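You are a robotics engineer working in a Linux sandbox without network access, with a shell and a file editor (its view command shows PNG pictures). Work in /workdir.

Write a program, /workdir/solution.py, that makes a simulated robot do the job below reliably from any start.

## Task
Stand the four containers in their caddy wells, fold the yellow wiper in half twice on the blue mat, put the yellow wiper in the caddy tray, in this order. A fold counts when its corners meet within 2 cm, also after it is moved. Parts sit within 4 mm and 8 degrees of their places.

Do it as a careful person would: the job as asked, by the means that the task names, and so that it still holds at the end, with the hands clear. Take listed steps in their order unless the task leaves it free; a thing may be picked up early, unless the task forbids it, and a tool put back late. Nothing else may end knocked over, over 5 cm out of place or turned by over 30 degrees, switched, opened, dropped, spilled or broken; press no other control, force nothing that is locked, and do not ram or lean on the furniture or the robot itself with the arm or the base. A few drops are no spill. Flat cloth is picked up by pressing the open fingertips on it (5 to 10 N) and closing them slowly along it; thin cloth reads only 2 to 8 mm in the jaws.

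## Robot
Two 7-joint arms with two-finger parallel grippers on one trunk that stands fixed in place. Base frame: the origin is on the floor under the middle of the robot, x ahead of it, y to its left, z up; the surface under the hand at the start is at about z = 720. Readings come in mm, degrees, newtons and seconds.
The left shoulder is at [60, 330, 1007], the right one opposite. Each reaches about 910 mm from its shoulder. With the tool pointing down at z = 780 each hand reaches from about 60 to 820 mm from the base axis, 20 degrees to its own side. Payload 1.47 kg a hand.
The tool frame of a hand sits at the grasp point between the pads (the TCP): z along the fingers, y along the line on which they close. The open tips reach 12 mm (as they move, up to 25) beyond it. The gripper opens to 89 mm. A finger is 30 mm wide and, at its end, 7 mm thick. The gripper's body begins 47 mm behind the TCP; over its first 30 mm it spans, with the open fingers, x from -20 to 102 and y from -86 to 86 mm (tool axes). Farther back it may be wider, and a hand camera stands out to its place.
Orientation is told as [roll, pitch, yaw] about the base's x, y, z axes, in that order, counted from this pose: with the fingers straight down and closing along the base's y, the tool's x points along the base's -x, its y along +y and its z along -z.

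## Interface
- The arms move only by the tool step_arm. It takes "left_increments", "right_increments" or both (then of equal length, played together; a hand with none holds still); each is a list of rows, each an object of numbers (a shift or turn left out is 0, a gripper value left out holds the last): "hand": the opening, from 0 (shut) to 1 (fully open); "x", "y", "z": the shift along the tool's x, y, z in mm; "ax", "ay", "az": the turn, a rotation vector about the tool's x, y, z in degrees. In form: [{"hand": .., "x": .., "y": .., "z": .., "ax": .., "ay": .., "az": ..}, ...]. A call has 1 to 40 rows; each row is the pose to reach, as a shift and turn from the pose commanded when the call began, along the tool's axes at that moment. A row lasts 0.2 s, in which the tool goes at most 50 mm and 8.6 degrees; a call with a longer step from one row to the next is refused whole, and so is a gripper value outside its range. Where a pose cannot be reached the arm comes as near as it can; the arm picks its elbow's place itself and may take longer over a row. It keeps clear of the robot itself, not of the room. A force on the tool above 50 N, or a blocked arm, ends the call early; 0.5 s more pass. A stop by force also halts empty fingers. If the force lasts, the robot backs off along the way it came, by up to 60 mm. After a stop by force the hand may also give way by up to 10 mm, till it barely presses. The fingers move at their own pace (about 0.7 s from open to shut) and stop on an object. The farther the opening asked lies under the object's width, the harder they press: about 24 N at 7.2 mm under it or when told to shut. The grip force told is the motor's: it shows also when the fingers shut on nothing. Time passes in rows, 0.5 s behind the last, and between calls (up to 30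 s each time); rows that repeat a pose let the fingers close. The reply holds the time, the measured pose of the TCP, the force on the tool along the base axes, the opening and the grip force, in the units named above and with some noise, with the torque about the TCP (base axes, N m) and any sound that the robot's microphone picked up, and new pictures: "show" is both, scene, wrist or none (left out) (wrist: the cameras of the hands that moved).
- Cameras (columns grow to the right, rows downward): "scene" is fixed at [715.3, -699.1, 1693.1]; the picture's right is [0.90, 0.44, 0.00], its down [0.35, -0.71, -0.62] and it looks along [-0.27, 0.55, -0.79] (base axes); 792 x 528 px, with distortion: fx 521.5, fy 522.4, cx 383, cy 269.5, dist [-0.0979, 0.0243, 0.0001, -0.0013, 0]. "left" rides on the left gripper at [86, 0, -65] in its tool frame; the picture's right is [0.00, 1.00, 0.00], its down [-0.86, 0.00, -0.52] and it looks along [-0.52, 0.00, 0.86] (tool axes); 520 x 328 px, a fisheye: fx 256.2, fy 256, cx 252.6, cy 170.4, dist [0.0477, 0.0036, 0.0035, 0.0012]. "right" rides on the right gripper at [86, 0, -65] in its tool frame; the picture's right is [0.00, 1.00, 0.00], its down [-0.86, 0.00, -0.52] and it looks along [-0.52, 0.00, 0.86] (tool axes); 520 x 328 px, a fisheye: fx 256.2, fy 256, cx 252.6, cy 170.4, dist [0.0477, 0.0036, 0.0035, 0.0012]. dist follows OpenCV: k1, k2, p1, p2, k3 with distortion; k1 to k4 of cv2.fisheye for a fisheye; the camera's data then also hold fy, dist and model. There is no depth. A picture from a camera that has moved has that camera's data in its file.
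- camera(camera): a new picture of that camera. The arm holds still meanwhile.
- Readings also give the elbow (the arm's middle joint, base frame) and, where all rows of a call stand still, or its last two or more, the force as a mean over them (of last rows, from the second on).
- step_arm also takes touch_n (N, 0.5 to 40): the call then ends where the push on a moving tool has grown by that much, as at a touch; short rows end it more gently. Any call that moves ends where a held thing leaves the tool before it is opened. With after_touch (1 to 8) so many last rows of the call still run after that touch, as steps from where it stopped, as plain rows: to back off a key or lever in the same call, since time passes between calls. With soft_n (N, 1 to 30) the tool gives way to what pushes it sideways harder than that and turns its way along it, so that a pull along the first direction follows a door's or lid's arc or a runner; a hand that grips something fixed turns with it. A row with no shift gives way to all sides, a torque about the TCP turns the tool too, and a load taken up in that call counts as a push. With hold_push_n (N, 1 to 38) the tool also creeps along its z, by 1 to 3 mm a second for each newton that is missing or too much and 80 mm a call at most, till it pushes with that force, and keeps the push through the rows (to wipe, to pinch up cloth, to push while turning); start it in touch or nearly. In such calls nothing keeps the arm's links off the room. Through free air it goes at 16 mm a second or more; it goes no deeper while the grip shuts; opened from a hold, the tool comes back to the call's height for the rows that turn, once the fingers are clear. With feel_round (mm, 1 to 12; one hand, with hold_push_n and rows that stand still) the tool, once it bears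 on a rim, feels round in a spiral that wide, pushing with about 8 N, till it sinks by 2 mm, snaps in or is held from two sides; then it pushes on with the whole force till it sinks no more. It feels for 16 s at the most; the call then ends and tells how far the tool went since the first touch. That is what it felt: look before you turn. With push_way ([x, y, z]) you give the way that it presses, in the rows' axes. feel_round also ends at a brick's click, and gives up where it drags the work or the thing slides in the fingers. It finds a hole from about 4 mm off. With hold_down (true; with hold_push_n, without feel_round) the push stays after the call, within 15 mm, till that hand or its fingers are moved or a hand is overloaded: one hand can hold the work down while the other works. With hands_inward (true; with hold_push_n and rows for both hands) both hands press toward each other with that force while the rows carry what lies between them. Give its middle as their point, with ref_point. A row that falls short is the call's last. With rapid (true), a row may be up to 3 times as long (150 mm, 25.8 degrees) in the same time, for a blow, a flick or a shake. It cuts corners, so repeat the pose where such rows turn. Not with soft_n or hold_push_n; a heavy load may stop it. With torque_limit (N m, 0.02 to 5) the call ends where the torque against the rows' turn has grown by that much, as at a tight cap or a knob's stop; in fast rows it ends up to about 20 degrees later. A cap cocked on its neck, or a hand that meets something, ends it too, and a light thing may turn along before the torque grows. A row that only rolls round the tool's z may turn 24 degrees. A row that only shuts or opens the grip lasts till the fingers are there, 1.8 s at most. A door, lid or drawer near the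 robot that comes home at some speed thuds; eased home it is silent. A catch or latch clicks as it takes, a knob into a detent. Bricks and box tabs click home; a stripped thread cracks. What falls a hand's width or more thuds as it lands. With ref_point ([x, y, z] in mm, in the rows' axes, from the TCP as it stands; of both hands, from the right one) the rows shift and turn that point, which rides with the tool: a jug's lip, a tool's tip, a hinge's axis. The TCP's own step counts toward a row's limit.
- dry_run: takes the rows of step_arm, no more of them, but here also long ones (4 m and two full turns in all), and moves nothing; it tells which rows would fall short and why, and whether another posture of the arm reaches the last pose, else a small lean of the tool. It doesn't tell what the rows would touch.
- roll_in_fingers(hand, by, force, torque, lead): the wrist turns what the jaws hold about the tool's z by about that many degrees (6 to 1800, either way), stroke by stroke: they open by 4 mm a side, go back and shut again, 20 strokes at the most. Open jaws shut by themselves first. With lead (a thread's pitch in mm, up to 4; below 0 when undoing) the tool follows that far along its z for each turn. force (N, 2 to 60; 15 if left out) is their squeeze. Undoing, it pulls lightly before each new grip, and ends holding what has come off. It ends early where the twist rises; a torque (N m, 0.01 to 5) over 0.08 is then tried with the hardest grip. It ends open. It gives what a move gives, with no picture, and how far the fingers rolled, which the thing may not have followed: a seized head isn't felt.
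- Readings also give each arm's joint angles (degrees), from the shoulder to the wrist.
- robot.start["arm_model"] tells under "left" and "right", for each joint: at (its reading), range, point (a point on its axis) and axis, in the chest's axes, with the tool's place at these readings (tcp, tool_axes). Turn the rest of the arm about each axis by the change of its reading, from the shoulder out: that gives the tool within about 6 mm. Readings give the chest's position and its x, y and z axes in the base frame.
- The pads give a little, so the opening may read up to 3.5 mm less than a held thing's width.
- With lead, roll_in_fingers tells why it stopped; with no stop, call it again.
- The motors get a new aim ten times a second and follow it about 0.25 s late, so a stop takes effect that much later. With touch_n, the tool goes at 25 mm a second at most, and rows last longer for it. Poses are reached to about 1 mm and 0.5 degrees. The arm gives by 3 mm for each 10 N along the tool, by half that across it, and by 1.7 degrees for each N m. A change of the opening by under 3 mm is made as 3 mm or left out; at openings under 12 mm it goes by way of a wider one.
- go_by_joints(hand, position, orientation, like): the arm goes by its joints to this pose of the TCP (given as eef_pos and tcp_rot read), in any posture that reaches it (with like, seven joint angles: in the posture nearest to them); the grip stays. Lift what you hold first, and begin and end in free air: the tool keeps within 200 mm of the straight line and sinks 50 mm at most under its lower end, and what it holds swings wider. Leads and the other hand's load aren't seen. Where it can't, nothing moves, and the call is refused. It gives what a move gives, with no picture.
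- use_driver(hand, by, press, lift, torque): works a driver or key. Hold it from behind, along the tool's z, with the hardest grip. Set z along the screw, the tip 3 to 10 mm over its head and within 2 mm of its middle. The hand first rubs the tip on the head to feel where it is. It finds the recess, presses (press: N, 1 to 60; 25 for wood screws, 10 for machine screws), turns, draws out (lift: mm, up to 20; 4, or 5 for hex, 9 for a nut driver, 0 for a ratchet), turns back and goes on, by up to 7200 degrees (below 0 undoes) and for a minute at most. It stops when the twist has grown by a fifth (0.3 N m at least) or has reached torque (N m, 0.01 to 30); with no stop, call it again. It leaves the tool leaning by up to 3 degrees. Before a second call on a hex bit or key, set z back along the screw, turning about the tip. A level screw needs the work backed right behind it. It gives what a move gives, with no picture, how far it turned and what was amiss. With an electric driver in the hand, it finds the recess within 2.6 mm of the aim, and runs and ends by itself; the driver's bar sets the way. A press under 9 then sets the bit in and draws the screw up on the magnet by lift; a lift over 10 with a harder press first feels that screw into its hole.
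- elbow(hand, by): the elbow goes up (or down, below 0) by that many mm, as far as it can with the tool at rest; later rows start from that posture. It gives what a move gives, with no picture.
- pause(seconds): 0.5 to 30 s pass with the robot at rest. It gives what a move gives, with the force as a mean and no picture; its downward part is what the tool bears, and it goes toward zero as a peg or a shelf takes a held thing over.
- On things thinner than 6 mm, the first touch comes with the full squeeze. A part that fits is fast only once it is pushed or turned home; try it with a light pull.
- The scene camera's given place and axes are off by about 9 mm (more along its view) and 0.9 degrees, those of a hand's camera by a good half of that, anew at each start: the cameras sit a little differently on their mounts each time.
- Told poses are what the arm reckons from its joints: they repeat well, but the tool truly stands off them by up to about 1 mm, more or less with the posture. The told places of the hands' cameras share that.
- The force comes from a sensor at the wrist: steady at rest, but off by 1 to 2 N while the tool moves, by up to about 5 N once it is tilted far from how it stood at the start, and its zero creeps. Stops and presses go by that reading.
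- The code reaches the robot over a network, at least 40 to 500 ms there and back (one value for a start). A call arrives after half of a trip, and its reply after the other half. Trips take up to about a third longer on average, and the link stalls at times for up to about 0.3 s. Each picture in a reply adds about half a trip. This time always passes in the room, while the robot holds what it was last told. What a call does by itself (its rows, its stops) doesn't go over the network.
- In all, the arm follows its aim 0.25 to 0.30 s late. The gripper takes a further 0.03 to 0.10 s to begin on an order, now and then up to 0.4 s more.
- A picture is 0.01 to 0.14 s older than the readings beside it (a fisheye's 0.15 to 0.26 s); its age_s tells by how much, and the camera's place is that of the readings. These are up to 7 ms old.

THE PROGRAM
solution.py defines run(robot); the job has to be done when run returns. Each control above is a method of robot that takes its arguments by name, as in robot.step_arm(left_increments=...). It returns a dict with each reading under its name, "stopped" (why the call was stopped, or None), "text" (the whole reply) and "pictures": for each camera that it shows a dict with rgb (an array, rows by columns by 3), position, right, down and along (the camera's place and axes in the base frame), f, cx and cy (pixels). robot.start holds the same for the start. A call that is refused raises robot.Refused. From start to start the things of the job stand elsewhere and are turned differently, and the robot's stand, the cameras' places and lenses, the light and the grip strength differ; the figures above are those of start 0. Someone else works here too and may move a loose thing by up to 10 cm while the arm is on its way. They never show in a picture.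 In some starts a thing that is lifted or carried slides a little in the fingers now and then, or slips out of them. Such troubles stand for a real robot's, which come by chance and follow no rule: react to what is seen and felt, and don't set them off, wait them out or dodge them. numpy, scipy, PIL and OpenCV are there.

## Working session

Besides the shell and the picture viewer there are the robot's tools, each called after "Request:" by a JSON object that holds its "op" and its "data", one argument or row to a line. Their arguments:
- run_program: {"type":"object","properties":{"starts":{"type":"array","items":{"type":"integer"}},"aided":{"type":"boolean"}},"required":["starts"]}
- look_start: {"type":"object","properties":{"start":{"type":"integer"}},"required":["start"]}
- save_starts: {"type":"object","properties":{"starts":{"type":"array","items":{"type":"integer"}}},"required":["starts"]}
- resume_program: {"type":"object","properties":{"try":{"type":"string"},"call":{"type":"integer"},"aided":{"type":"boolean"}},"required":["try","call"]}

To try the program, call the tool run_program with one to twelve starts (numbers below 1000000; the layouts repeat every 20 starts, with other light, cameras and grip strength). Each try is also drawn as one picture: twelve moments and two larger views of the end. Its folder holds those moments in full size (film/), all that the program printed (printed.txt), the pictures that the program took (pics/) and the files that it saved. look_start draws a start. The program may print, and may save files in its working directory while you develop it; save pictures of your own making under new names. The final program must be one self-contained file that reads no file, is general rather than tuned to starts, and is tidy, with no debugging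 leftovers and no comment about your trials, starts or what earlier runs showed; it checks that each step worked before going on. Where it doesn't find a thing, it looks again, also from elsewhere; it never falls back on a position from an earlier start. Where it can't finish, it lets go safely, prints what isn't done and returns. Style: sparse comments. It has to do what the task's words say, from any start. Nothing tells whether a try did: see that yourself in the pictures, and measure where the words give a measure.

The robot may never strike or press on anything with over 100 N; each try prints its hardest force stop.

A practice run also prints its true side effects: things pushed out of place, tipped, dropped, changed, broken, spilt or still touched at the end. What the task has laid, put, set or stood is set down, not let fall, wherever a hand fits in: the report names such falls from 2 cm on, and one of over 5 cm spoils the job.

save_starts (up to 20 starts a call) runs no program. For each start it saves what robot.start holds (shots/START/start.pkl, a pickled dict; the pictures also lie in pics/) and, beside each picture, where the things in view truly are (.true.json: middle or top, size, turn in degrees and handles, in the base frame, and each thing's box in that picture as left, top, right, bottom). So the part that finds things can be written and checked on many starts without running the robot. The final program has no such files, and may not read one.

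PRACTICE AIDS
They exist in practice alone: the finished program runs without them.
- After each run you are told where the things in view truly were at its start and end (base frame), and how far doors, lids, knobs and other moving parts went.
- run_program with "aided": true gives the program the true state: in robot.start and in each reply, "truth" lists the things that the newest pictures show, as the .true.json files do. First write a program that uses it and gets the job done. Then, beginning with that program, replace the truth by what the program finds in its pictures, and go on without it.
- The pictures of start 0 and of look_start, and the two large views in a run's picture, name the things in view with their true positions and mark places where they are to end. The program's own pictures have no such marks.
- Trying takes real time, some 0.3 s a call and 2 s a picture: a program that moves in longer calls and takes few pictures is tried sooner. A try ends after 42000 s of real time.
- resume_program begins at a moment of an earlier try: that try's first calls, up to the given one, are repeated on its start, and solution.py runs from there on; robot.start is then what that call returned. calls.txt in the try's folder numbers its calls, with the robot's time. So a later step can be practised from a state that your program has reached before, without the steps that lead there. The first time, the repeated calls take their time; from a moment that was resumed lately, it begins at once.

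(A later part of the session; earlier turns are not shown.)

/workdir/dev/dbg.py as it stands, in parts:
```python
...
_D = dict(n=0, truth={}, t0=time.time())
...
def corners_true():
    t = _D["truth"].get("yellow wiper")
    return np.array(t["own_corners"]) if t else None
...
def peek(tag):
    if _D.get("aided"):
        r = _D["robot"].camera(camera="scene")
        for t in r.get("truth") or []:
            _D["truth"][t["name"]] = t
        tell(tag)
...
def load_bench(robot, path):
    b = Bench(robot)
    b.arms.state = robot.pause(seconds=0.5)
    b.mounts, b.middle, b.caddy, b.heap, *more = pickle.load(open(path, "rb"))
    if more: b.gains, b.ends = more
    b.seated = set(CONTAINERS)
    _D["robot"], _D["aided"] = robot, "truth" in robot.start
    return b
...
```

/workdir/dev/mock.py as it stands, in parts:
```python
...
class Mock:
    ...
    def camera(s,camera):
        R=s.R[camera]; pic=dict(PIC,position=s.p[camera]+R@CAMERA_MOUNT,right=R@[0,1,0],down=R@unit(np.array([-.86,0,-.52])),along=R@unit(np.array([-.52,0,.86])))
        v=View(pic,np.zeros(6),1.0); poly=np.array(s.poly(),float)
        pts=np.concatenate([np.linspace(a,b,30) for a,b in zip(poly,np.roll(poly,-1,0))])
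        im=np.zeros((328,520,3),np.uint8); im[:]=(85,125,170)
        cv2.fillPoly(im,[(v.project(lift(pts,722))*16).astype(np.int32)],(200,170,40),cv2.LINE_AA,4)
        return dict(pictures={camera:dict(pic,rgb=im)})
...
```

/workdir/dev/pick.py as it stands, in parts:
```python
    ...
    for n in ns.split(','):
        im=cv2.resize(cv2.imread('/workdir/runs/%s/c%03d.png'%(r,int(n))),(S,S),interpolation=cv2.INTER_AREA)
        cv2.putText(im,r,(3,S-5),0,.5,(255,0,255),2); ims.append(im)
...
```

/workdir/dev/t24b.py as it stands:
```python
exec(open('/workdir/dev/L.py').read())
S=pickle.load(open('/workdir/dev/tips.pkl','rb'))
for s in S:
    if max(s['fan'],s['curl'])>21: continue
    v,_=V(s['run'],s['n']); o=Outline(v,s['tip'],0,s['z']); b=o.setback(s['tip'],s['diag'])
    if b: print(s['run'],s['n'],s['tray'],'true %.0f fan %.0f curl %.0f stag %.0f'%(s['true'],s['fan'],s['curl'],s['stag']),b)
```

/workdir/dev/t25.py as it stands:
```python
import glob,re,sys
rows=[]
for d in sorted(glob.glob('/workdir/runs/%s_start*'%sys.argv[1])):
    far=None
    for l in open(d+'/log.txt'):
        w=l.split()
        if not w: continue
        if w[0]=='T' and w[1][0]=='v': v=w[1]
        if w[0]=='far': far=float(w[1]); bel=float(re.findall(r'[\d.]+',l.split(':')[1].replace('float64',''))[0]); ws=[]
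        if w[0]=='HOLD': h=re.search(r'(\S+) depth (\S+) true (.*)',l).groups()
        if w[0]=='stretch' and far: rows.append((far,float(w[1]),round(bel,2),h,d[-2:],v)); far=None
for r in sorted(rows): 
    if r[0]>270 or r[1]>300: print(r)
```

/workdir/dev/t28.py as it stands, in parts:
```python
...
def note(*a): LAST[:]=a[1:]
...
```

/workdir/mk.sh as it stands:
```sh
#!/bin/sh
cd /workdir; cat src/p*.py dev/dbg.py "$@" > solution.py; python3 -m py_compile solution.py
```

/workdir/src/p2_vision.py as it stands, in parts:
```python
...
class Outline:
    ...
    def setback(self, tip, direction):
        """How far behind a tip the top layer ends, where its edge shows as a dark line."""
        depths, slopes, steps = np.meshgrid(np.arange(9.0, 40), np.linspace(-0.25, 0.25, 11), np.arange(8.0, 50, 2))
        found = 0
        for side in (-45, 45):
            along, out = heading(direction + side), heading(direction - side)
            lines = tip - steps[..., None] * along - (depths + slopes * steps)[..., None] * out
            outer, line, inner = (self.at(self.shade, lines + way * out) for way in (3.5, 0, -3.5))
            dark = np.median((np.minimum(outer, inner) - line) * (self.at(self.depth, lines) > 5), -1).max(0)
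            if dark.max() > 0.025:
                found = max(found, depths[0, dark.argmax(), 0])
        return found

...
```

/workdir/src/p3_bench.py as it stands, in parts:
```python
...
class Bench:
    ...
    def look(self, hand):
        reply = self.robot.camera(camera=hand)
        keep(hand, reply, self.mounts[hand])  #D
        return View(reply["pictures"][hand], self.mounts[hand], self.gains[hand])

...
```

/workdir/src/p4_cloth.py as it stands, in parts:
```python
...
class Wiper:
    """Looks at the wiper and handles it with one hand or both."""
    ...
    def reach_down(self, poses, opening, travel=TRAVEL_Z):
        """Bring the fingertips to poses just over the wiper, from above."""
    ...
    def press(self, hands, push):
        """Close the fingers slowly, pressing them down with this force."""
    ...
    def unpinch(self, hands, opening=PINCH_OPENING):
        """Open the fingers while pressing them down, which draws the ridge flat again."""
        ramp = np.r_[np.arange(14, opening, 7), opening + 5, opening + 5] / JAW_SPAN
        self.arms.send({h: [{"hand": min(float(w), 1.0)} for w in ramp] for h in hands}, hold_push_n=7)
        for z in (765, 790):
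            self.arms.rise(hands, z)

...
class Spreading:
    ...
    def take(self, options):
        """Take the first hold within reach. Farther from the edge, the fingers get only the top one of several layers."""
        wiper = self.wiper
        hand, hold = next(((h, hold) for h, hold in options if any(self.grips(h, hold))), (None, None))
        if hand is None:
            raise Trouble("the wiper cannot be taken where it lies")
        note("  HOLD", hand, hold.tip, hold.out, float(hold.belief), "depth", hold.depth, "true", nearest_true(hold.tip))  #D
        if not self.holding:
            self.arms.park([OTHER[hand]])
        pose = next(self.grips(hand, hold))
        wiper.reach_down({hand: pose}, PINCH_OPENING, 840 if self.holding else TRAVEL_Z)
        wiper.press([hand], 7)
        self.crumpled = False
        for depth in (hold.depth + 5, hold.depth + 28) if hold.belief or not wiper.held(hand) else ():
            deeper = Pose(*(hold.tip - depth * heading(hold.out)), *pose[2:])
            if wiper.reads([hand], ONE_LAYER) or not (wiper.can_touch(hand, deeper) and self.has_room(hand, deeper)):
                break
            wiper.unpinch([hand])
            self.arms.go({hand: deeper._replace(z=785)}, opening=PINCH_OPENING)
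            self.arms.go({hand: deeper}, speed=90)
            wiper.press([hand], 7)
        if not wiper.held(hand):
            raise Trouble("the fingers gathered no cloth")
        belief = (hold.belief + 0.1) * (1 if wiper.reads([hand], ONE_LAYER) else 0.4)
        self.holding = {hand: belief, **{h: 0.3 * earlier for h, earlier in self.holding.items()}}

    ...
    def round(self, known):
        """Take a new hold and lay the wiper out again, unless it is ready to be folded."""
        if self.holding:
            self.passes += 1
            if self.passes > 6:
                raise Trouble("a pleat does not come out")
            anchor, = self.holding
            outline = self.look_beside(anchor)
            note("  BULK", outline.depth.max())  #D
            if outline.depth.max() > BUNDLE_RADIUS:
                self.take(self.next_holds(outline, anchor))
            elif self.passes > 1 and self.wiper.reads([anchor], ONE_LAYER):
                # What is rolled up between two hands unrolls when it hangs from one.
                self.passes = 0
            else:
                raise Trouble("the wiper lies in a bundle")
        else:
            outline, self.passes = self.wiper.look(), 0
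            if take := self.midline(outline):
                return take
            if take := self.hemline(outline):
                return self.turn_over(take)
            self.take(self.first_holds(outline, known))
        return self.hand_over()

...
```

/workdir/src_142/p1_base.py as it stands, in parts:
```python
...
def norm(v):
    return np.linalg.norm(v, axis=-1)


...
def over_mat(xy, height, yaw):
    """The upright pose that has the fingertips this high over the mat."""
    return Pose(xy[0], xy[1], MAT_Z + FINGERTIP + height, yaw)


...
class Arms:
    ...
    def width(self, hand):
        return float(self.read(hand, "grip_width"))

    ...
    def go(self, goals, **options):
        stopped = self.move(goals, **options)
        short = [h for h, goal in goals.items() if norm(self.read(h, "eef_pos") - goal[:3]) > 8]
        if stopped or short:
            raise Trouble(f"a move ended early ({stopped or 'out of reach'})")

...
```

```bash
cd /workdir; sed -i 's/np.meshgrid(np.arange(9.0, 40)/np.meshgrid(np.arange(4.0, 40)/' src/p2_vision.py; python3 dev/t24b.py; sed -i "s/replace('float64','')/replace('np.float64','')/" dev/t25.py; python3 dev/t25.py 142 2>&1 | tail -90
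```

```text
137_start24 56 False true 18 fan 18 curl 5 stag 6 4.0
137_start24 67 False true 12 fan 15 curl 4 stag 8 4.0
137_start24 71 True true 7 fan 7 curl 6 stag 4 4.0
137_start25 59 False true 17 fan 8 curl 12 stag 4 4.0
137_start25 61 False true 13 fan 9 curl 11 stag 4 6.0
137_start25 63 False true 14 fan 13 curl 10 stag 4 4.0
137_start28 62 True true 13 fan 14 curl 3 stag 4 5.0
137_start31 51 False true 12 fan 10 curl 10 stag 2 5.0
137_start31 57 True true 12 fan 10 curl 8 stag 2 4.0
137_start37 72 False true 16 fan 17 curl 8 stag 4 5.0
138_start27 97 False true 23 fan 20 curl 15 stag 6 4.0
138_start30 76 False true 18 fan 21 curl 9 stag 10 8.0
138_start32 62 True true 16 fan 4 curl -1 stag 4 11.0
138_start39 62 False true 18 fan 19 curl 7 stag 6 6.0
138_start39 83 False true 13 fan 12 curl 8 stag 4 4.0
138_start39 87 True true 18 fan 9 curl 10 stag 6 6.0
142_start41 46 False true 17 fan 17 curl 5 stag 10 5.0
142_start41 51 True true 18 fan 3 curl 6 stag 4 5.0
142_start47 103 False true 14 fan 15 curl 9 stag 6 9.0
142_start47 108 True true 12 fan 7 curl 10 stag 4 7.0
142_start48 79 False true 19 fan 19 curl 9 stag 8 4.0
142_start49 58 False true 13 fan 3 curl 4 stag 8 4.0
142_start49 63 True true 23 fan 8 curl 5 stag 4 17.0
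(159.16, 308.05, 0.09, ('0.19', '26.00', '(0, [9.0, 201.0])'), '43', 'v61')
(177.14, 317.58, 0.66, ('0.69', '26.00', '(2, [37.0, 38.0])'), '43', 'v58')
(200.18, 336.41, 0.33, ('0.79', '26.00', '(0, [1.0, 214.0])'), '51', 'v64')
(248.5, 339.04, 1.43, ('0.83', '26.00', '(1, [55.0, 69.0])'), '41', 'v72')
(258.05, 327.66, 0.79, ('0.65', '26.00', '(2, [3.0, 112.0])'), '49', 'v87')
(271.19, 316.66, 1.27, ('0.77', '18.00', '(1, [6.0, 68.0])'), '40', 'v80')
(272.5, 297.54, 0.35, ('1.26', '18.00', '(3, [0.0, 57.0])'), '44', 'v68')
(279.6, 360.75, 0.64, ('0.96', '26.00', '(1, [3.0, 158.0])'), '47', 'v65')
(279.78, 295.68, 0.74, ('1.32', '26.00', '(2, [1.0, 194.0])'), '41', 'v56')
(282.46, 300.77, 1.3, ('0.68', '18.00', '(0, [73.0, 107.0])'), '44', 'v82')
(289.21, 268.35, 1.42, ('0.83', '26.00', '(0, [48.0, 180.0])'), '49', 'v72')
(297.57, 325.43, 0.1, ('1.26', '18.00', '(1, [2.0, 64.0])'), '48', 'v71')
(302.03, 328.93, 0.04, ('0.96', '18.00', '(2, [2.0, 116.0])'), '44', 'v48')
(308.06, 288.53, 0.44, ('0.00', '22', '(1, [84.0, 106.0])'), '51', 'v74')
(309.38, 290.2, 1.1, ('0.00', '22', '(3, [42.0, 57.0])'), '51', 'v62')
(311.03, 345.36, 0.41, ('0.75', '18.00', '(3, [5.0, 103.0])'), '40', 'v61')
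(313.19, 368.65, 1.32, ('0.67', '18.00', '(1, [1.0, 131.0])'), '48', 'v95')
(324.99, 307.01, 1.1, ('0.00', '22', '(3, [42.0, 65.0])'), '42', 'v93')
(331.63, 299.37, 1.43, ('0.00', '22', '(3, [82.0, 117.0])'), '41', 'v66')
(334.61, 316.57, 1.4, ('0.00', '22', '(3, [69.0, 82.0])'), '45', 'v61')
(336.36, 309.05, 1.1, ('0.00', '22', '(0, [63.0, 81.0])'), '48', 'v82')
(336.98, 377.38, 1.39, ('0.52', '18.00', '(0, [4.0, 124.0])'), '40', 'v86')
(350.57, 377.24, 0.1, ('0.88', '18.00', '(1, [2.0, 187.0])'), '42', 'v67')
```

```bash
cd /workdir; python3 dev/sum.py 142 | grep "^ |\|^==" | sed 's/the wiper cannot be taken where it lies/NOTAKE/g; s/the wiper lies in a bundle/BUNDLE/g; s/a pleat does not come out/PLEAT/g; s/<[^>]*>//g' | cut -c1-1100
```

```text
== 40: seated 4 t285 near274
 | l q0.0 c0:46 w8.1 | b64 r q0.9 c2:1 w3.1 g277 | b68 l q1.3 c1:2 w2.1 g252 | b70 !(NOTAKE 435.50) | l q0.3 c1:3 w7.3 w6.8 w2.1 | b77 r q0.7 c3:5 w2.3 g345 | b75 lD q1.2 c2:2 w3.1 g226 | b46 | b52 !(BUNDLE 665.90) | l q0.6 c1:4 w7.5 w7.5 w7.5 | b52 !(BUNDLE 761.50) | l q0.8 c3:95 w6.8 w9.9 w7.3 | b60 !(NOTAKE 842.90) | lD q0.5 c2:122 w5.2 w7.3 w6.0 | b40 !(BUNDLE 936.80) | l q0.5 c1:7 w7.3 w6.0 w3.6 | b53 !(BUNDLE 1030.80) | lD q1.1 c3:5 w6.0 w3.6 | b63 r q0.7 c1:6 w2.9 g316 | b86 l q1.3 c0:2 w2.9 g236 | b97 r q1.0 c3:2 w2.3 g249 | lD q1.2 c2:3 w2.9 | b57 r q0.5 c0:4 w3.1 g377 | RESULT timeup
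== 41: seated 4 t172 near224
 | l q0.0 c0:28 w8.3 | b58 r q1.3 c2:3 w2.5 g278 | b94 l q1.3 c1:1 w2.5 g234 | m286/284/281 FLAT t311
 | rD q1.0 c2:1 w2.5 | b63 l q0.6 c2:99 w3.6 g278 | b92 r q1.3 c2:1 w2.5 g295 | b61 l q0.3 c1:100 w5.8 w4.0 g297 | b67 l q0.6 c3:8 w2.9 g199 | b93 r q1.2 c0:41 w4.0 g226 | b69 !(NOTAKE 730.90) | lD q1.3 c1:2 w1.1 w2.2 | b86 r q0.0 c3:82 w2.5 g299 | b96 r q1.0 c2:2 w8.3 w5.0 g219 | b83 l q1.3 c3:2 w2.5 g241 | b94 r q0.8 c1:55 w2.9 g339 | b92 l q1.3 c0:0 w3.2 g240 | m286/281/252 w10.8,6.1 | m285/292/293 FLAT t1093
 | lD q1.0 c2:1 w2.5 | b94 r q1.1 c2:5 w2.9 g217 | m290/275/267 w2.5,2.5 | m291/291/294 FLAT t1300
== 42: !(the swab canister did not go into its well ) !(the swab canister cannot be taken where it lies ) seated 4 t380 near325
 | l q0.0 c3:6 w2.0 | b75 r q0.8 c1:2 w2.3 g377 | b79 lD q1.3 c0:2 w3.2 g241 | b54 | b64 r q0.5 c3:6 w9.2 w2.9 g200 | b56 !(NOTAKE 645.50) | lD q0.5 c1:167 w7.2 w6.0 w6.0 | b58 !(NOTAKE 737.30) | lD q1.2 c3:2 w5.6 w5.2 w6.0 | b54 !(BUNDLE 842.80) | lD q0.5 c1:179 w10.8 w10.8 w10.0 | b58 r q1.2 c3:2 w6.0 w2.3 g217 | b67 l q1.1 c0:2 w2.3 g258 | m290/279/273 FLAT t1068
 | lD q1.0 c2:9 w5.2 w2.3 | b65 r q0.0 c3:42 w6.4 g307 | b96 r q1.3 c3:1 w2.0 g221 | RESULT timeup
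== 43: seated 4 t236 near274
 | l q0.0 c0:39 w7.1 | b67 r q0.8 c1:122 w5.6 w3.2 g245 | m289/189/16 w4.1,7.7 | lD q0.8 c0:30 w6.5 w6.0 w2.4 | b48 !(BUNDLE 495.60) | lD q0.8 c2:12 w2.0 | b77 r q1.0 c2:124 w3.2 g226 | b72 l q0.9 c2:4 w2.4 g261 | b64 r q0.5 c0:7 w3.6 g224 | b72 l q0.6 c2:37 w5.6 w6.0 w7.7 g317 | b62 r q0.0 c0:67 w7.7 g254 | b68 r q0.1 c0:9 w3.2 g308 | !(PLEAT 936.30) | lD q1.3 c1:2 w2.4 | b85 r q1.2 c0:2 w2.7 g237 | m287/269/265 w8.3,6.0 | m290/288/287 FLAT t1096
 | RESULT timeup
== 44: seated 4 t240 near273
 | l q0.0 c0:37 w6.8 | b94 r q0.9 c2:2 w2.9 g328 | b76 l q1.2 c1:1 w2.3 g252 | m288/282/276 FLAT t386
 | lD q1.0 c0:7 w3.2 | b42 !(BUNDLE 559.50) | lD q1.2 c0:4 w5.6 w2.9 | b69 r q1.2 c1:110 w9.2 w4.3 g221 | b45 | b63 l q1.0 c0:118 w2.9 g239 | b63 r q0.1 c2:12 w5.6 w6.8 w3.6 g256 | b44 | b66 r q1.2 c3:0 w2.3 g297 | b102 l q1.2 c2:2 w2.9 g249 | b101 r q1.3 c1:1 w2.3 g247 | b93 l q0.6 c0:18 w2.3 g226 | b102 r q1.3 c3:42 w5.6 w2.3 g249 | b67 l q0.3 c0:38 w7.6 w7.2 g209 | !(PLEAT 1209.00) | lD q1.2 c2:2 w2.9 | b75 r q0.6 c0:73 w4.3 w7.2 w5.6 g300 | RESULT timeup
== 45: seated 4 t236 near275
 | l q0.0 c0:37 w8.8 | b59 r q0.0 c2:36 w7.1 g195 | b68 l q1.2 c3:2 w2.4 g205 | b117 r q1.2 c0:2 w2.4 g229 | b99 l q1.3 c1:2 w2.4 g232 | b85 r q0.1 c3:37 w4.4 w4.8 g282 | b83 r q1.2 c0:2 w2.7 g216 | m282/215/181 w2.4,2.4 | lD q1.3 c0:3 w2.4 | b65 r q0.0 c3:69 w7.7 g316 | b94 r q1.2 c3:3 w6.5 w2.7 g212 | b99 l q1.3 c2:4 w2.4 g222 | b110 r q1.2 c1:3 w2.0 g253  !(a move ended early (stopped in row 5 (right hand): the held ) | lD q1.3 c0:2 w2.7 | b58 r q0.7 c1:107 w5.6 w7.1 w3.2 g226 | m283/252/162 w2.7,2.4 | l q0.8 c1:8 w2.4 | b97 r q1.1 c2:4 w2.4 g232 | m291/275/258 w2.4,2.4 | m292/292/295 FLAT t1161
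 | RESULT timeup
== 46:  !(a move ended early (stopped in row 5 (right hand): the held )  !(a move ended early (stopped in row 6 (right hand): the held ) seated 4 t362 near224
 | l q0.0 c0:44 w5.2 | b77 r q0.9 c1:5 w2.0 g256 | b65 l q1.3 c0:2 w2.5 g241 | m292/283/276 FLAT t529
 | rD q1.0 c2:1 w5.5 w5.5 w3.2 | b44 !(BUNDLE 780.50) | l q0.6 c3:5 w2.0 | b72 r q1.2 c2:1 w2.5 g244 | b117 l q1.3 c1:3 w2.5 g247 | b105 r q1.2 c0:1 w2.8 g242 | m288/252/223 w2.5,5.2 | m289/290/294 FLAT t1067
 | RESULT timeup
== 47:  !(a move ended early (stopped in row 2 (left hand): the held t) !(the swab canister did not go into its well ) seated 4 t306 near275
 | l q0.0 c0:36 w5.5 | b63 r q0.4 c2:5 w3.5 g253 | b74 l q0.5 c3:9 w2.5 g204 | b104 r q0.9 c1:3 w2.5 g360 | b86 lD q1.3 c0:1 w2.8 g220 | b60 !(NOTAKE 538.80) | lD q1.1 c3:1 w2.5 | b81 r q1.0 c2:3 w2.5 g209 | m285/276/272 w2.5,5.5 | m288/295/294 FLAT t678
 | lD q1.0 c1:1 w2.5 | b63 r q0.7 c3:74 w6.5 w3.5 g239 | b39 | b49 !(BUNDLE 966.00) | l q0.6 c0:11 w8.5 w3.2 | b56 r q0.6 c1:3 w0.0 w2.5 g224 | b107 l q1.3 c2:2 w2.8 g250 | b104 r q1.3 c1:2 w2.5 g230 | m290/245/195 w3.2,2.8 | m289/292/289 FLAT t1224
 | RESULT timeup
== 48: !(the lens fluid vial slipped ) !(the duster can slipped ) !(the duster can slipped ) seated 4 t360 near224
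 | l q0.0 c3:22 w2.0 | b78 r q1.2 c1:2 w2.3 g325 | b103 l q1.3 c2:2 w2.3 g251 | m286/263/251 w2.3,2.3 | m292/291/289 FLAT t535
 | lD q1.0 c2:3 w1.2 w4.0 | b65 r q0.0 c0:63 w4.8 g309 | b92 r q1.3 c0:2 w3.6 g243 | b117 l q1.3 c3:3 w2.3 g243 | b111 r q1.2 c2:3 w2.3 g243 | b114 l q1.3 c1:0 w2.3 g246 | b101 r q1.3 c0:3 w3.2 g252 | !(PLEAT 975.20) | lD q1.2 c3:3 w2.0 | b62 r q0.6 c1:1 w2.3 g368 | b81 lD q1.2 c2:2 w4.4 w4.0 g225 | b49 | b57 r q0.5 c3:5 w2.9 g218 | b61 l q0.5 c0:13 w13.3 w6.0 g227 | b48 !(BUNDLE 1285.70) | l q0.7 c1:108 w3.2 | b51 !(BUNDLE 1340.70) | lD q0.6 c3:119 w6.8 w4.4 w5.6 | RESULT timeup
== 49: seated 4 t224 near274
 | l q0.0 c0:36 w3.3 | b55 !(BUNDLE 271.20) | l q0.8 c2:2 w3.3 | b83 r q1.2 c1:2 w2.3 g239 | m287/275/267 w6.9,5.9 | m290/288/293 FLAT t429
 | lD q1.0 c2:3 w2.3 | b59 r q1.2 c3:1 w2.3 g230 | b74 l q0.1 c1:34 w5.6 g265 | b88 l q1.3 c2:2 w3.6 g225 | b96 r q0.8 c0:48 w5.9 w5.3 w5.9 g268 | b65 r q0.2 c1:9 w3.6 g231 | b56 l q0.4 c2:9 w6.3 g235 | !(PLEAT 947.20) | lD q1.0 c3:8 w2.0  !(a move ended early (stopped in row 13 (left hand): the held ) | l q0.4 c3:48 w9.9 w6.9 w8.2 | b84 r q1.0 c2:90 w3.6 g220 | b82 l q0.6 c0:23 w4.0 g269 | b53 | b70 r q0.6 c2:3 w2.6 g327 | b68 l q0.8 c1:6 w1.7 w0.7 !(the fingers gathered no cloth 1292.20) | lD q1.2 c1:6 w1.3 w2.0 | RESULT timeup
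== 50:  !(a move ended early (stopped in row 8 (right hand): the held ) !(the duster can slipped ) !(the rinse bottle cannot be taken where it lies ) !(the rinse bottle cannot be taken where it lies ) !(the rinse bottle cannot be taken where it lies ) !(the rinse bottle cannot be taken where it lies ) !(the rinse bottle is not in the fingers ) !(the rinse bottle cannot be taken where it lies ) !(the rinse bottle cannot be taken where it lies ) !(the rinse bottle cannot be taken where it lies ) !(the rinse bottle cannot be taken where it lies ) !(the rinse bottle cannot be taken where it lies ) !(the rinse bottle cannot be taken where it lies ) seated 3 t624 near274
== 51: !(the swab canister did not go into its well ) seated 4 t254 near225
 | l q0.0 c0:28 w7.2 | b58 r q1.0 c2:2 w2.4 g207 | b84 l q1.3 c3:3 w5.5 w5.5 g224 | m288/256/256 w4.3,4.8 | m291/293/291 FLAT t462
 | lD q1.0 c2:9 w5.5 w5.5 w2.4 | b59 r q0.0 c3:42 w6.0 g290 | b85 r q0.7 c0:1 w2.9 g336 | b85 l q1.2 c3:2 w2.4 g231 | m291/285/278 FLAT t794
 | lD q1.0 c1:10 w4.3 w5.5 w5.2 | b81 r q0.0 c1:84 w2.4 g288 | b94 r q1.3 c0:2 w6.8 g185 | b98 l q1.3 c1:2 w2.4 g230 | b96 r q1.3 c2:2 w2.9 g232 | b93 l q1.1 c3:1 w2.4 g235 | b99 r q1.3 c0:3 w4.3 w2.4 g221 | !(PLEAT 1279.60) | lD q1.2 c1:4 w1.9 | b69 r q1.0 c0:72 w5.2 g221 | RESULT timeup
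```

```bash
cd /workdir; cat dev/cm.py; grep -n "  T v\|HOLD\|stretch" runs/142_start48/log.txt | sed -n 14,50p | cut -c1-170
```

```text
import sys,glob,cv2,numpy as np
# cm.py size pattern [pattern..] : one row of cloth top views per run folder
S=int(sys.argv[1]); rows=[]
for pat in sys.argv[2:]:
    pat,_,sl=pat.partition('@')
    for d in sorted(glob.glob('/workdir/runs/'+pat+('' if 'start' in pat else '_*'))):
        f=sorted(glob.glob(d+'/c*.png'))
        if sl: f=eval('f['+sl+']')
        ims=[cv2.resize(cv2.imread(x),(S,S),interpolation=cv2.INTER_AREA) for x in f]
        n=1560//S
        for i in range(0,len(ims),n):
            r=np.hstack((ims[i:i+n]+[ims[0]*0]*n)[:n]); cv2.putText(r,d.split('start')[-1],(3,S-5),0,.5,(255,0,255),2); rows.append(r)
im=np.vstack(rows); w=np.flatnonzero(im.any((0,2))).max()+1
cv2.imwrite('/workdir/dev/m.png',im[:,:w])
167:  T v81 round [[322,166,725],[338,173,732],[327,167,721],[326,165,723]] d [19,17,3,5,6,17] 0.26
168:  HOLD left [328.1 169.8] 133.90 1.00 depth 44.00 true (2, [3.0, 5.0])
173:  T v82 round [[423,127,723],[505,365,721],[381,157,721],[362,49,723]] d [252,242,110,99,52,347] 0.36
176:  HOLD right [441.1  67.2] -77.36 0.00 depth 22 true (0, [63.0, 81.0])
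179:  stretch 309.05 0.75 -0.55
183:  T v83 round [[349,221,723],[505,412,721],[433,171,721],[585,54,723]] d [247,252,192,289,98,367] 0.54
186:  HOLD right [350.4 221.5] -171.92 1.39 depth 18.00 true (0, [2.0, 97.0])
190:  stretch 243.39 2.75 -0.55
193:  T v84 hand_over [[548,100,761],[518,354,729],[338,309,729],[328,99,721]] d [258,186,210,224,298,318] 0.67
197:  T v85 round [[525,-54,762],[598,159,728],[423,230,728],[303,56,721]] d [228,189,211,251,304,313] 0.64
200:  HOLD left [305.3  57.7] -167.13 1.36 depth 18.00 true (3, [3.0, 209.0])
203:  stretch 243.26 0.40 -0.60
205:  T v86 hand_over [[563,-36,762],[362,78,721],[327,222,725],[540,215,756]] d [235,148,215,252,352,227] 0.63
208:  T v87 round [[566,191,762],[406,179,721],[315,300,725],[531,374,752]] d [166,151,230,187,276,234] 0.58
211:  HOLD right [317.5 299.9] 159.32 1.29 depth 18.00 true (2, [3.0, 150.0])
213:  stretch 243.25 0.50 -0.85
215:  T v88 hand_over [[473,346,721],[339,117,721],[539,90,760],[538,345,723]] d [265,206,258,65,267,303] 0.59
219:  T v89 round [[501,283,721],[311,56,721],[533,-63,760],[559,121,766]] d [296,255,186,178,350,260] 0.66
222:  HOLD left [311.1  56.5] -166.92 1.33 depth 18.00 true (1, [0.0, 252.0])
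225:  stretch 246.60 0.80 -0.80
227:  T v90 hand_over [[304,196,732],[539,220,751],[532,-48,727],[375,108,722]] d [237,269,221,114,334,201] 0.60
230:  T v91 round [[307,300,731],[530,375,752],[605,160,743],[400,234,722]] d [236,228,219,114,329,194] 0.54
233:  HOLD right [306.4 302.5] 161.55 1.31 depth 18.00 true (0, [3.0, 116.0])
236:  stretch 252.63 2.55 -0.75
238:  T v92 hand_over [[549,101,763],[539,335,751],[451,258,721],[335,139,721]] d [235,121,166,221,190,284] 0.54
245:  T v93 round [[514,-76,736],[605,137,759],[480,137,721],[323,81,721]] d [233,131,167,248,216,290] 0.53
246:  T v94 round [[514,-76,736],[605,137,759],[480,137,721],[323,81,721]] d [233,131,167,248,216,290] 0.53
247:  HOLD left [326.3  81.9] -176.57 1.22 depth 44.00 true (3, [3.0, 163.0])
252:  T v95 round [[397,174,734],[448,43,728],[401,165,731],[553,370,728]] d [141,131,255,251,10,343] 0.34
255:  HOLD right [449.1  43.5] -107.17 0.67 depth 18.00 true (1, [1.0, 131.0])
260:  stretch 368.65 0.80 -0.75
264:  T v96 round [[385,137,724],[522,-51,763],[377,135,722],[618,288,734]] d [236,239,286,278,8,354] 0.44
267:  HOLD left [376.5 136.4] 169.91 1.22 depth 44.00 true (2, [2.0, 9.0])
271:  stretch 225.13 1.40 -1.20
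274:  T v97 hand_over [[517,227,756],[557,-45,738],[513,224,744],[344,221,726]] d [276,273,170,176,13,341] 0.32
278:  T v98 round [[542,389,744],[483,147,737],[543,386,732],[303,372,726]] d [249,246,240,240,12,288] 0.27
284:  T v99 round [[546,380,745],[397,170,721],[545,378,736],[346,210,727]] d [259,256,261,263,9,65] 0.24
```

```bash
cd /workdir; cat > dev/cn.py <<'E'
import sys,glob,cv2,numpy as np
# cn.py size run:a-b run:n,n
S=int(sys.argv[1]); ims=[]
for a in sys.argv[2:]:
    r,ns=a.split(':')
    ns=range(int(ns.split('-')[0]),int(ns.split('-')[1])+1) if '-' in ns else map(int,ns.split(','))
    for n in ns:
        for f in glob.glob('/workdir/runs/%s/c%03d.png'%(r,n)):
            im=cv2.resize(cv2.imread(f),(S,S),interpolation=cv2.INTER_AREA); cv2.putText(im,r.split('start')[-1],(3,S-5),0,.5,(255,0,255),2); ims.append(im)
n=min(1560//S,len(ims))
while len(ims)%n: ims.append(ims[0]*0)
cv2.imwrite('/workdir/dev/m.png',np.vstack([np.hstack(ims[i:i+n]) for i in range(0,len(ims),n)]))
E
python3 dev/cn.py 260 142_start48:83-94 142_start46:72-79 142_start44:69-76
```

```text
(no output)
```

View /workdir/dev/m.png

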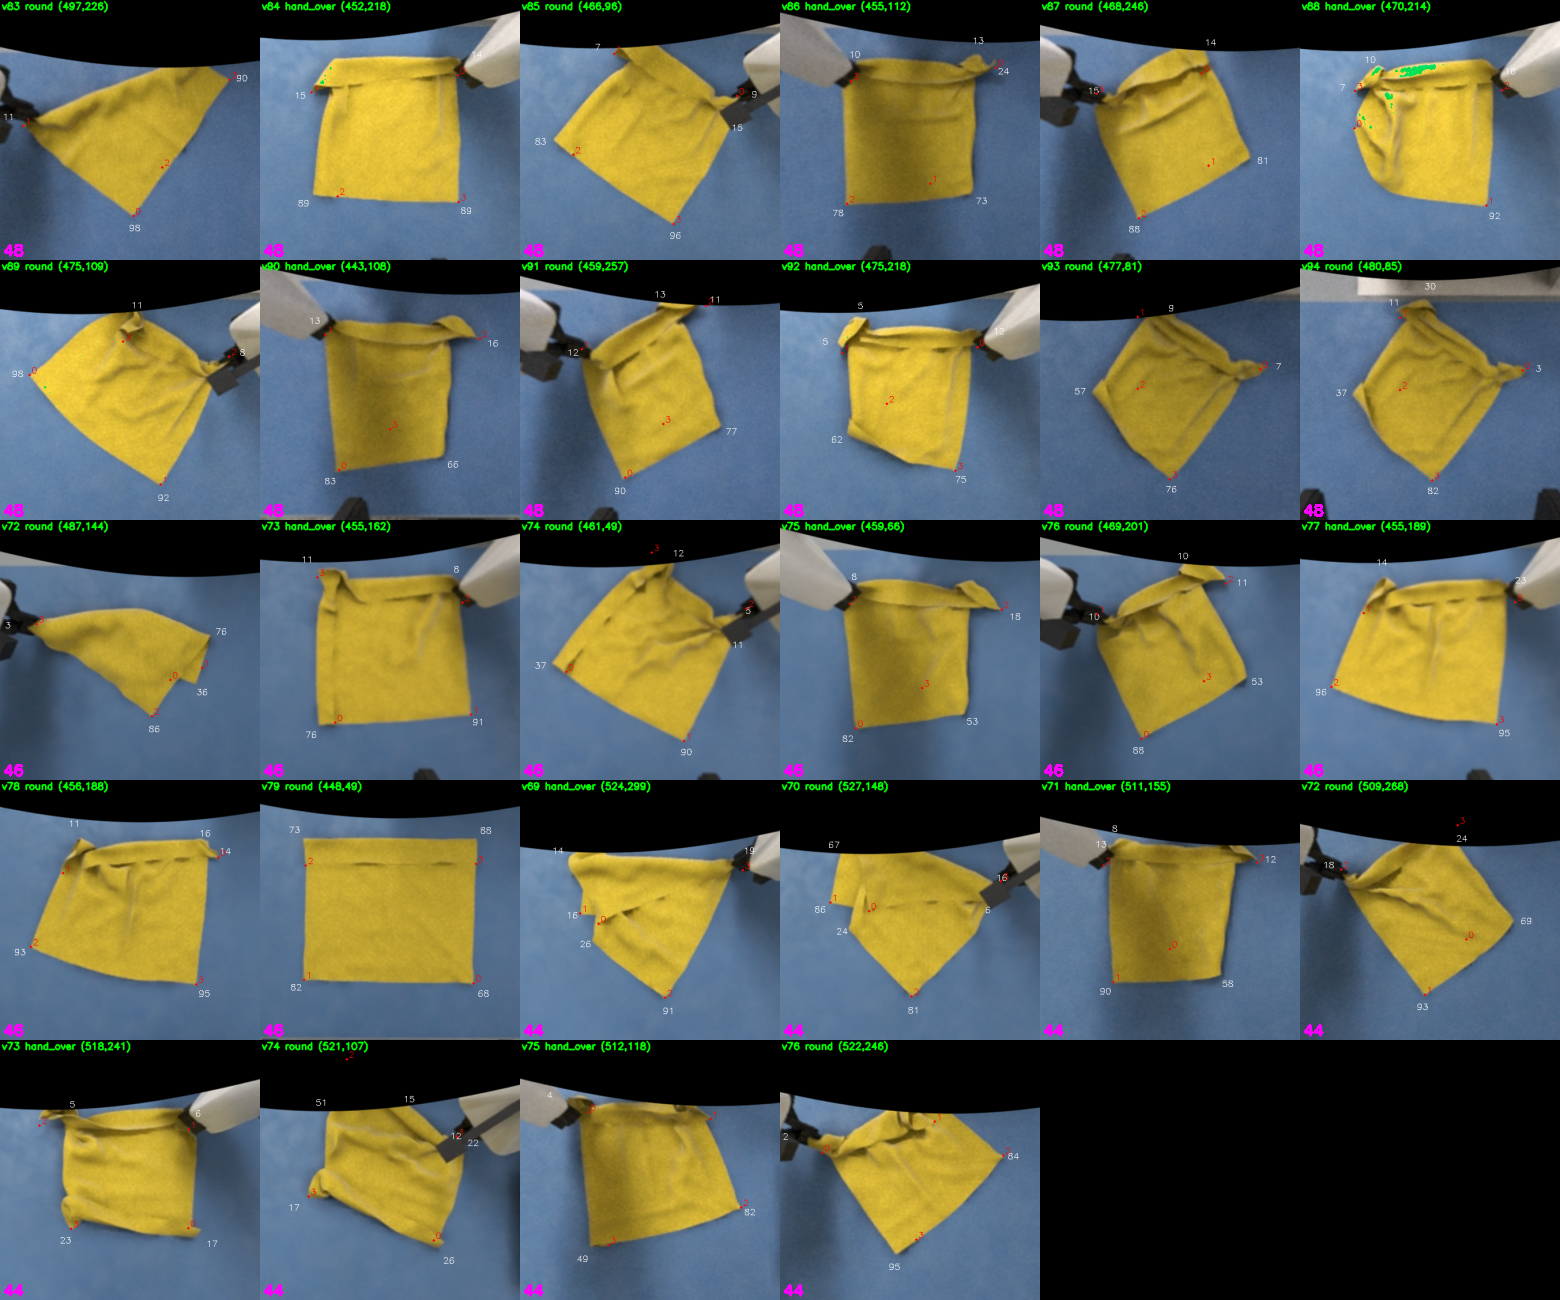

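```bash
cd /workdir; for f in dev/e1[0-4].py dev/m[5-9].py dev/x?.py; do echo "## $f"; head -c 700 $f; done | cut -c1-200 | head -150
```

```text
## dev/e10.py
def run(robot):
    b = Bot(robot)
    b.r = robot.pause(seconds=.5)
    C = cloth(b)[:, :2]
    e = unit(C[1] - C[2]); an = ang(e); n = U(an + 90)
    G = {"left": (C[1] - e * 14 + n * 27, an), "right": (C[2] + e * 14 + n * 27, an + 180)}
    b.move({h: (np.r_[xy, 850], down(y)) for h, (xy, y) in G.items()})
    if not pinch_retry(b, G): return
    s = state(b)
    sweep(b, s, [np.array([400, -10]), 90, s[2] - 4, 1060], 12)
    stretch(b)
    cloth(b); b.snap("left")
    s = state(b); s[2] -= 3
    s = sweep(b, s, [np.array([310, -10]), 90, s[2], 1040], 5)
    sweep(b, s, [np.array([620, -10]), 90, s[2], 752], 16, zf=lambda t: min(1, t / .92))
    cloth(b)
    spread(b, {"left": [24, 0], "r## dev/e11.py
def foldlay(b, G, m_end, an_end, dirn, out, o, half=146):
    b.move({h: (np.r_[xy, 830], down(y)) for h, (xy, y) in G.items()})
    if not pinch_retry(b, G, os=o): return False
    cloth(b, "pinched")
    s = state(b)
    s = sweep(b, s, [s[0], s[1], s[2], 745 + half + 12], 8, out)
    u = U(an_end + 90) * dirn
    s = sweep(b, s, [m_end - u * 165, an_end, s[2], s[3]], max(6, int(abs(an_end - s[1]) / 5)), out)
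    cloth(b, "hanging")
    sweep(b, s, [m_end, an_end, s[2], 754], 14, out, zf=lambda t: min(1, t / .95))
    cloth(b, "laid")
    grip(b, H2, .4)
    up(b, H2, 860)
    return cloth(b, "free")[:, :2]
def run(robot):
    b = Bot(robot)
    b.r = robot.pause(seconds=.5)
    s = state(## dev/e12.py
def run(robot):
    b = Bot(robot)
    b.r = robot.pause(seconds=.5)
    C = cloth(b)[:, :2]
    for rnd in range(3):
        far = rnd % 2 == 0
        idx = (1, 2) if far else (0, 3)
        sg = 1 if far else -1
        an = ang(C[idx[0]] - C[idx[1]])
        k = (45 * sg, 180 - 45 * sg)
        D = {"left": U(an - 45 * sg), "right": U(an - 135 * sg)}
        G = {h: (C[i] - D[h] * 36, an + kk) for h, i, kk in zip(H2, idx, k)}
        b.move({h: (np.r_[xy, 850], down(y)) for h, (xy, y) in G.items()})
        if not pinch_retry(b, G): return
        tips(b, cloth(b, "pinched"), idx, D)
        s = state(b)
        x0, x1 = (320, 600) if far else (630, 340)
        sweepy(b, s, [np.array([x## dev/e13.py
def run(robot):
    b = Bot(robot)
    for an, ms in ((0, ([450, 60], [450, -40], [540, -60], [380, 160])), (180, ([450, 60], [450, -40]))):
        m = np.array(ms[0], float)
        b.move({"left": ([400, 330, 1000], None), "right": ([400, -330, 1000], None)})
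        joints(b, "left", np.r_[m + U(an) * 100 + [0, 170], 960], an + 180)
        joints(b, "right", np.r_[m - U(an) * 100 - [0, 170], 960], an)
        b.move(pair(m, an, 200, 930, True), hand=.6)
        for d in (160, 140, 130, 120):
            b.move(pair(m, an, d, 930, True), speed=40, touch_n=5)
            L, R = b.pose("left")[0], b.pose("right")[0]
            print(an, d, np.linalg.norm(L - R).round(1), b.r["left_force"]## dev/e14.py
def foldlay(b, G, m_end, an_end, dirn, out, o, half=146):
    b.move({h: (np.r_[xy, 830], down(y)) for h, (xy, y) in G.items()})
    if not pinch_retry(b, G, os=o): return None
    cloth(b, "pinched")
    s = state(b)
    s = sweep(b, s, [s[0], s[1], s[2], 745 + half + 12], 8, out)
    u = U(an_end + 90) * dirn
    s = sweep(b, s, [m_end - u * 165, an_end, s[2], s[3]], max(6, int(abs(an_end - s[1]) / 5)), out)
    cloth(b, "hanging")
    sweep(b, s, [m_end, an_end, s[2], 754], 14, out, zf=lambda t: min(1, t / .95))
    cloth(b, "laid")
    grip(b, H2, .4)
    up(b, H2, 860)
    return cloth(b, "free")[:, :2]
def run(robot):
    b = Bot(robot)
    b.r = robot.pause(seconds=.5)
    s = state(b## dev/m5.py
def run(robot):
    b = load_bench(robot, "/workdir/runs/022_start4/bench.pkl")
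    w = Wiper(b); w.spot = np.array([424., 79.]); arms = b.arms
    def st(tag): peek(tag); note("    gap", true_gap())
    try:
        p = Packet(w)
        def close():
            b.look_from({"right": view_pose(p.tip + [-10, -75], 150, 90, 10)})
        close()
        hand, pose = p.at_corners(50, 7.5, 0)
        w.reach_down({hand: pose}, 0)
        arms.go({hand: Pose(*(p.tip + 8 * heading(p.diagonal)), *pose[2:])}, speed=30)
        arms.rise([hand], 800); st("stroke 7.5")
        for depth, force in ((28, 5), (20, 5), (12, 5), (6, 8)):
            over = Pose(*(p.tip - depth * heading(p.diagonal)), *pos## dev/m6.py
SPREAD_ROUNDS, FOLD_TRIES = 3, 1
def run(robot):
    b = load_bench(robot, "/workdir/runs/022_start4/bench.pkl")
    b.heap = np.array([[470., 100.]])
    _f = Spreading.__init__
    def init(self, w): _f(self, w); self.trailing = np.array([-1, 0])
    Spreading.__init__ = init
    try:
        note("RESULT", fold_and_store(b), b.arms.state["t"])
    except Exception as t:
        import traceback; note("CRASH", traceback.format_exc()[-900:]); dump(b.arms)
## dev/m7.py
def closeups(p): pass
def tow(p, hand, lead, goals, height, lean=0, roll=0):
    arms = p.arms
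    here = arms.pose(hand); spot = fingertips(here)[:2]; yaw0 = here.yaw - lead
    for goal in goals:
        way, track = bearing(goal - spot), []
        n = int(norm(goal - spot) / 14) + 1; step = norm(goal - spot) / n
        for spot in np.linspace(spot, goal, n + 1)[1:]:
            lead += np.degrees(step / 125) * np.sin(np.radians(way - lead))
            track.append(within_reach(hand, tilted(over_mat(spot, height, yaw0 + lead), -lean * heading(lead) + [roll, 0])))
        note("  tow", arms.play({hand: track}), lead, arms.width(hand)); peek("tow")
    p.wiper.spot = spot - 90 * heading(l## dev/m8.py
CASES = [dict(ridge=1, o=44, part=44, push=5), dict(ridge=0, o=52, part=30, push=5), dict(ridge=0, o=44, part=0, push=5),
         dict(ridge=0, o=44, part=0, push=14), dict(ridge=2, o=44, part=0, push=7), dict(ridge=0, o=44, part=0, push=2)]
FIRST = 117
def spans(tag, turn):
    peek(tag)
    C = corners_true(); L = turned(C[:, :2] - C[:, :2].mean(0), -turn)
    note("   ", tag, "local", L.round().astype(int).tolist())
def run(robot):
    k = pick_case(CASES, FIRST)
    b = load_bench(robot, "/workdir/runs/116_start%d/bench.pkl" % my_start())
    wiper = Wiper(b); arms = b.arms; f = Folding(wiper)
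    peek("start"); wiper.spot = corners_true()[:, :2].mean(0)
    middle, turn, size = wiper.l## dev/m9.py
CASES = [dict(o=76, push=7), dict(o=70, push=5), dict(o=62, push=7), dict(o=80, push=4)]
FIRST = 133
def run(robot):
    k = pick_case(CASES, FIRST)
    b = load_bench(robot, BENCH % my_start())
    wiper = Wiper(b); arms = b.arms
    peek("start"); wiper.spot = corners_true()[:, :2].mean(0)
    try:
        mid = Folding(wiper).strip_middle(); middle, turn = np.array(mid[:2]), mid.line - 90
        take = Pair(*(middle + k.get("off", -2) * heading(turn + 90)), turn + 90, k.get("gap", 114), 3, 180, 0, splay=k.get("splay", 1))
        wiper.pinch(pair_poses(take), k["o"], k["push"])
        b.look("left"); b.look("right"); spans("pinched", turn, middle, False)
        hang = take._replace(hei## dev/x1.py
def lay(w, way, centre):
```

```bash
cd /workdir; grep -n "PACKET\|MEASURE\|FLAT" runs/142_start41/log.txt | head -5 | cut -c1-100; awk '$2>375 && $2<420' runs/142_start41/calls.txt | tr '\n' ';'
```

```text
91:FLAT 311.50
104:  PACKET size [150.  148.5] stagger 9.50 heel 12.74 diagonal 134.80 true ([[-1, -1, 3, -2], [1, 
105:  MEASURE v47 fan 17.25 curl 4.91 true ([[-1, -1, 3, -2], [1, 5, 4, -11], [1, 4, 6, 7]], 17)
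109:  PACKET size [150.5 148.5] stagger 9.50 heel 13.39 diagonal 134.70 true ([[-1, -1, 3, -2], [1, 
117:  PACKET size [145.5 143. ] stagger 4.00 heel 6.70 diagonal 119.51 true ([[1, 1, 3, -5], [1, 6, 
212 376.8 s step_arm;213 381.1 s step_arm;214 381.1 s camera;215 383.9 s step_arm;216 389.4 s step_arm;217 389.5 s camera;218 391.5 s step_arm;219 391.6 s camera;220 392.5 s step_arm;221 393.9 s step_arm;222 395.9 s step_arm;223 399.0 s step_arm;224 399.1 s camera;225 402.7 s step_arm;226 402.8 s camera;227 403.9 s elbow;228 405.5 s elbow;229 409.9 s step_arm;230 411.0 s elbow;231 412.4 s step_arm;232 413.7 s step_arm;
```

```bash
cd /workdir; cat > dev/r2.py <<'E'
def run(robot):
    try:
        b = load_bench(robot, "/workdir/runs/142_start41/bench.pkl")
        w = Wiper(b); arms = b.arms
        peek("start"); tip = corners_true()[:, :2].mean(0)
        spot = tip + [80, -62]
        w.reach_down({"left": over_mat(spot, 30, 135)}, 30)
        k = 0
        for push in (3, 5, 8, 2):
            for o in (18, 24, 32, 44):
                k += 1
                pose = over_mat(spot + [(0, 0), (10, -15), (-12, -5)][k % 3], 8, (135, 180, 90, 135, 180)[k % 5])
                arms.go({"left": pose._replace(z=790)}, opening=o)
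                arms.go({"left": pose}, speed=90)
                C = corners_true()
                w.press(["left"], push); w0 = arms.width("left")
                arms.go({"left": pose._replace(z=pose.z + 22)}, speed=50)
                for t in robot.camera(camera="left").get("truth") or []: _D["truth"][t["name"]] = t
                note("TRY", o, push, pose.yaw, "w", w0, arms.width("left"), norm(corners_true() - C).round())
                arms.go({"left": pose}, speed=50)
                w.unpinch(["left"], max(o, 30))
                for t in robot.camera(camera="left").get("truth") or []: _D["truth"][t["name"]] = t
            w.look()
    except Exception as t:
        import traceback; note("CRASH", traceback.format_exc()[-900:])
E
./mk.sh dev/r2.py
```

```text
(no output)
```

Request:
{"op": "resume_program", "data": {
  "try": "142_start41",
  "call": 217,
  "aided": true
}}

```text
start 41: the program ran to its end; ended at 474 s after 56 calls; force stops 0; side effects: none; picture: runs/144_start41/film.png
truly, at the start (base frame, mm): rinse bottle middle [343.0, 126.0, 790.0], turned -60.0 degrees; swab canister middle [566.0, 89.0, 773.0], turned -132.0 degrees; duster can middle [453.0, 232.0, 782.0], turned -147.0 degrees; lens fluid vial middle [318.0, 339.0, 764.0], turned -117.0 degrees; yellow wiper middle [400.0, -111.0, 734.0], its own corners [[453.0, -55.0, 721.0], [497.0, -142.0, 741.0], [294.0, -183.0, 721.0], [370.0, -31.0, 721.0]], 31% lying open; blue mat top [430.0, -80.0, 720.0], turned -90.0 degrees; caddy tray top [370.0, -390.0, 724.0], turned -90.0 degrees; wipe-down caddy middle [406.0, -390.0, 737.0], turned -90.0 degrees; laser line leaflet middle [741.0, -100.0, 853.0], turned 90.0 degrees; slide mount middle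 [891.0, -380.0, 756.0], turned 180.0 degrees
truly, at the end (base frame, mm): rinse bottle middle [510.0, -308.0, 794.0], turned -60.0 degrees; swab canister middle [511.0, -485.0, 777.0], turned -133.0 degrees; duster can middle [510.0, -426.0, 786.0], turned -147.0 degrees; lens fluid vial middle [511.0, -369.0, 768.0], turned 62.0 degrees; yellow wiper middle [403.0, 48.0, 726.0], its own corners [[336.0, 121.0, 721.0], [332.0, 118.0, 724.0], [339.0, 119.0, 728.0], [359.0, 126.0, 727.0]], 27% lying open; blue mat top [430.0, -80.0, 720.0], turned -90.0 degrees; caddy tray top [370.0, -390.0, 724.0], turned -90.0 degrees; laser line leaflet middle [741.0, -100.0, 853.0], turned 90.0 degrees
```

```bash
cd /workdir; grep "TRY\|CRASH\|Trouble" runs/144_start41/log.txt; python3 dev/cm.py 300 144
```

```text
TRY 18 3 180 w 1.10 1.10 [ 4.  3.  3. 15.]
TRY 24 3 90 w 0.00 0.00 [1. 1. 0. 4.]
TRY 32 3 135 w 1.10 1.10 [ 6.  6.  5. 13.]
TRY 44 3 180 w 3.20 3.20 [ 2.  2. 15. 26.]
CRASH Traceback (most recent call last):
    raise Trouble(f"a move ended early ({stopped or 'out of reach'})")
<run_path>.Trouble: a move ended early (out of reach)
```

```bash
cd /workdir; tail -15 runs/144_start41/log.txt | cut -c1-250
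```

```text
  press {'left': (1.1, 748.1)}
TRY 32 3 135 w 1.10 1.10 [ 6.  6.  5. 13.]
  press {'left': (3.2, 750.1)}
TRY 44 3 180 w 3.20 3.20 [ 2.  2. 15. 26.]
  T v1 run [[336,121,721],[332,118,724],[339,119,728],[359,126,727]] d [6,8,21,24,8,28] 0.27
  T v2 run [[336,121,721],[332,118,724],[339,119,728],[359,126,727]] d [6,8,21,24,8,28] 0.27
  SHORT left hand : row 9 (row 9: the arm would meet the other arm; short by 40.0 mm and 4.0 degrees) [[397, 120, 828, 144, 0, 0], [345, 47, 1041, 180, 19, 0]] t 474.20
CRASH Traceback (most recent call last):
  File "solution.py", line 2065, in run
    arms.go({"left": pose._replace(z=790)}, opening=o)
    ~~~~~~~^^^^^^^^^^^^^^^^^^^^^^^^^^^^^^^^^^^^^^^^^^^
  File "solution.py", line 244, in go
    raise Trouble(f"a move ended early ({stopped or 'out of reach'})")
<run_path>.Trouble: a move ended early (out of reach)
```

```bash
cd /workdir; sed -i 's/w.look()/w.look(("left",))/; s/for push in (3, 5, 8, 2)/for push in (7, 4.5, 7, 4.5)/; s/for o in (18, 24, 32, 44)/for o in (24, 30, 36, 44)/' dev/r2.py; ./mk.sh dev/r2.py
```

```text
(no output)
```

Request:
{"op": "resume_program", "data": {
  "try": "142_start41",
  "call": 217,
  "aided": true
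}}

```text
start 41: the program ran to its end; ended at 666 s after 190 calls; force stops 0; side effects: none; picture: runs/145_start41/film.png
truly, at the start (base frame, mm): rinse bottle middle [343.0, 126.0, 790.0], turned -60.0 degrees; swab canister middle [566.0, 89.0, 773.0], turned -132.0 degrees; duster can middle [453.0, 232.0, 782.0], turned -147.0 degrees; lens fluid vial middle [318.0, 339.0, 764.0], turned -117.0 degrees; yellow wiper middle [400.0, -111.0, 734.0], its own corners [[453.0, -55.0, 721.0], [497.0, -142.0, 741.0], [294.0, -183.0, 721.0], [370.0, -31.0, 721.0]], 31% lying open; blue mat top [430.0, -80.0, 720.0], turned -90.0 degrees; caddy tray top [370.0, -390.0, 724.0], turned -90.0 degrees; wipe-down caddy middle [406.0, -390.0, 737.0], turned -90.0 degrees; laser line leaflet middle [741.0, -100.0, 853.0], turned 90.0 degrees; slide mount middle [891.0, -380.0, 756.0], turned 180.0 degrees
truly, at the end (base frame, mm): rinse bottle middle [510.0, -308.0, 794.0], turned -60.0 degrees; swab canister middle [511.0, -485.0, 777.0], turned -133.0 degrees; duster can middle [510.0, -426.0, 786.0], turned -147.0 degrees; lens fluid vial middle [511.0, -369.0, 768.0], turned 62.0 degrees; yellow wiper middle [412.0, 41.0, 726.0], its own corners [[359.0, 122.0, 721.0], [354.0, 121.0, 724.0], [347.0, 111.0, 727.0], [377.0, 116.0, 734.0]], 26% lying open; blue mat top [430.0, -80.0, 720.0], turned -90.0 degrees; caddy tray top [370.0, -390.0, 724.0], turned -90.0 degrees; wipe-down caddy middle [406.0, -390.0, 737.0], turned -90.0 degrees
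```

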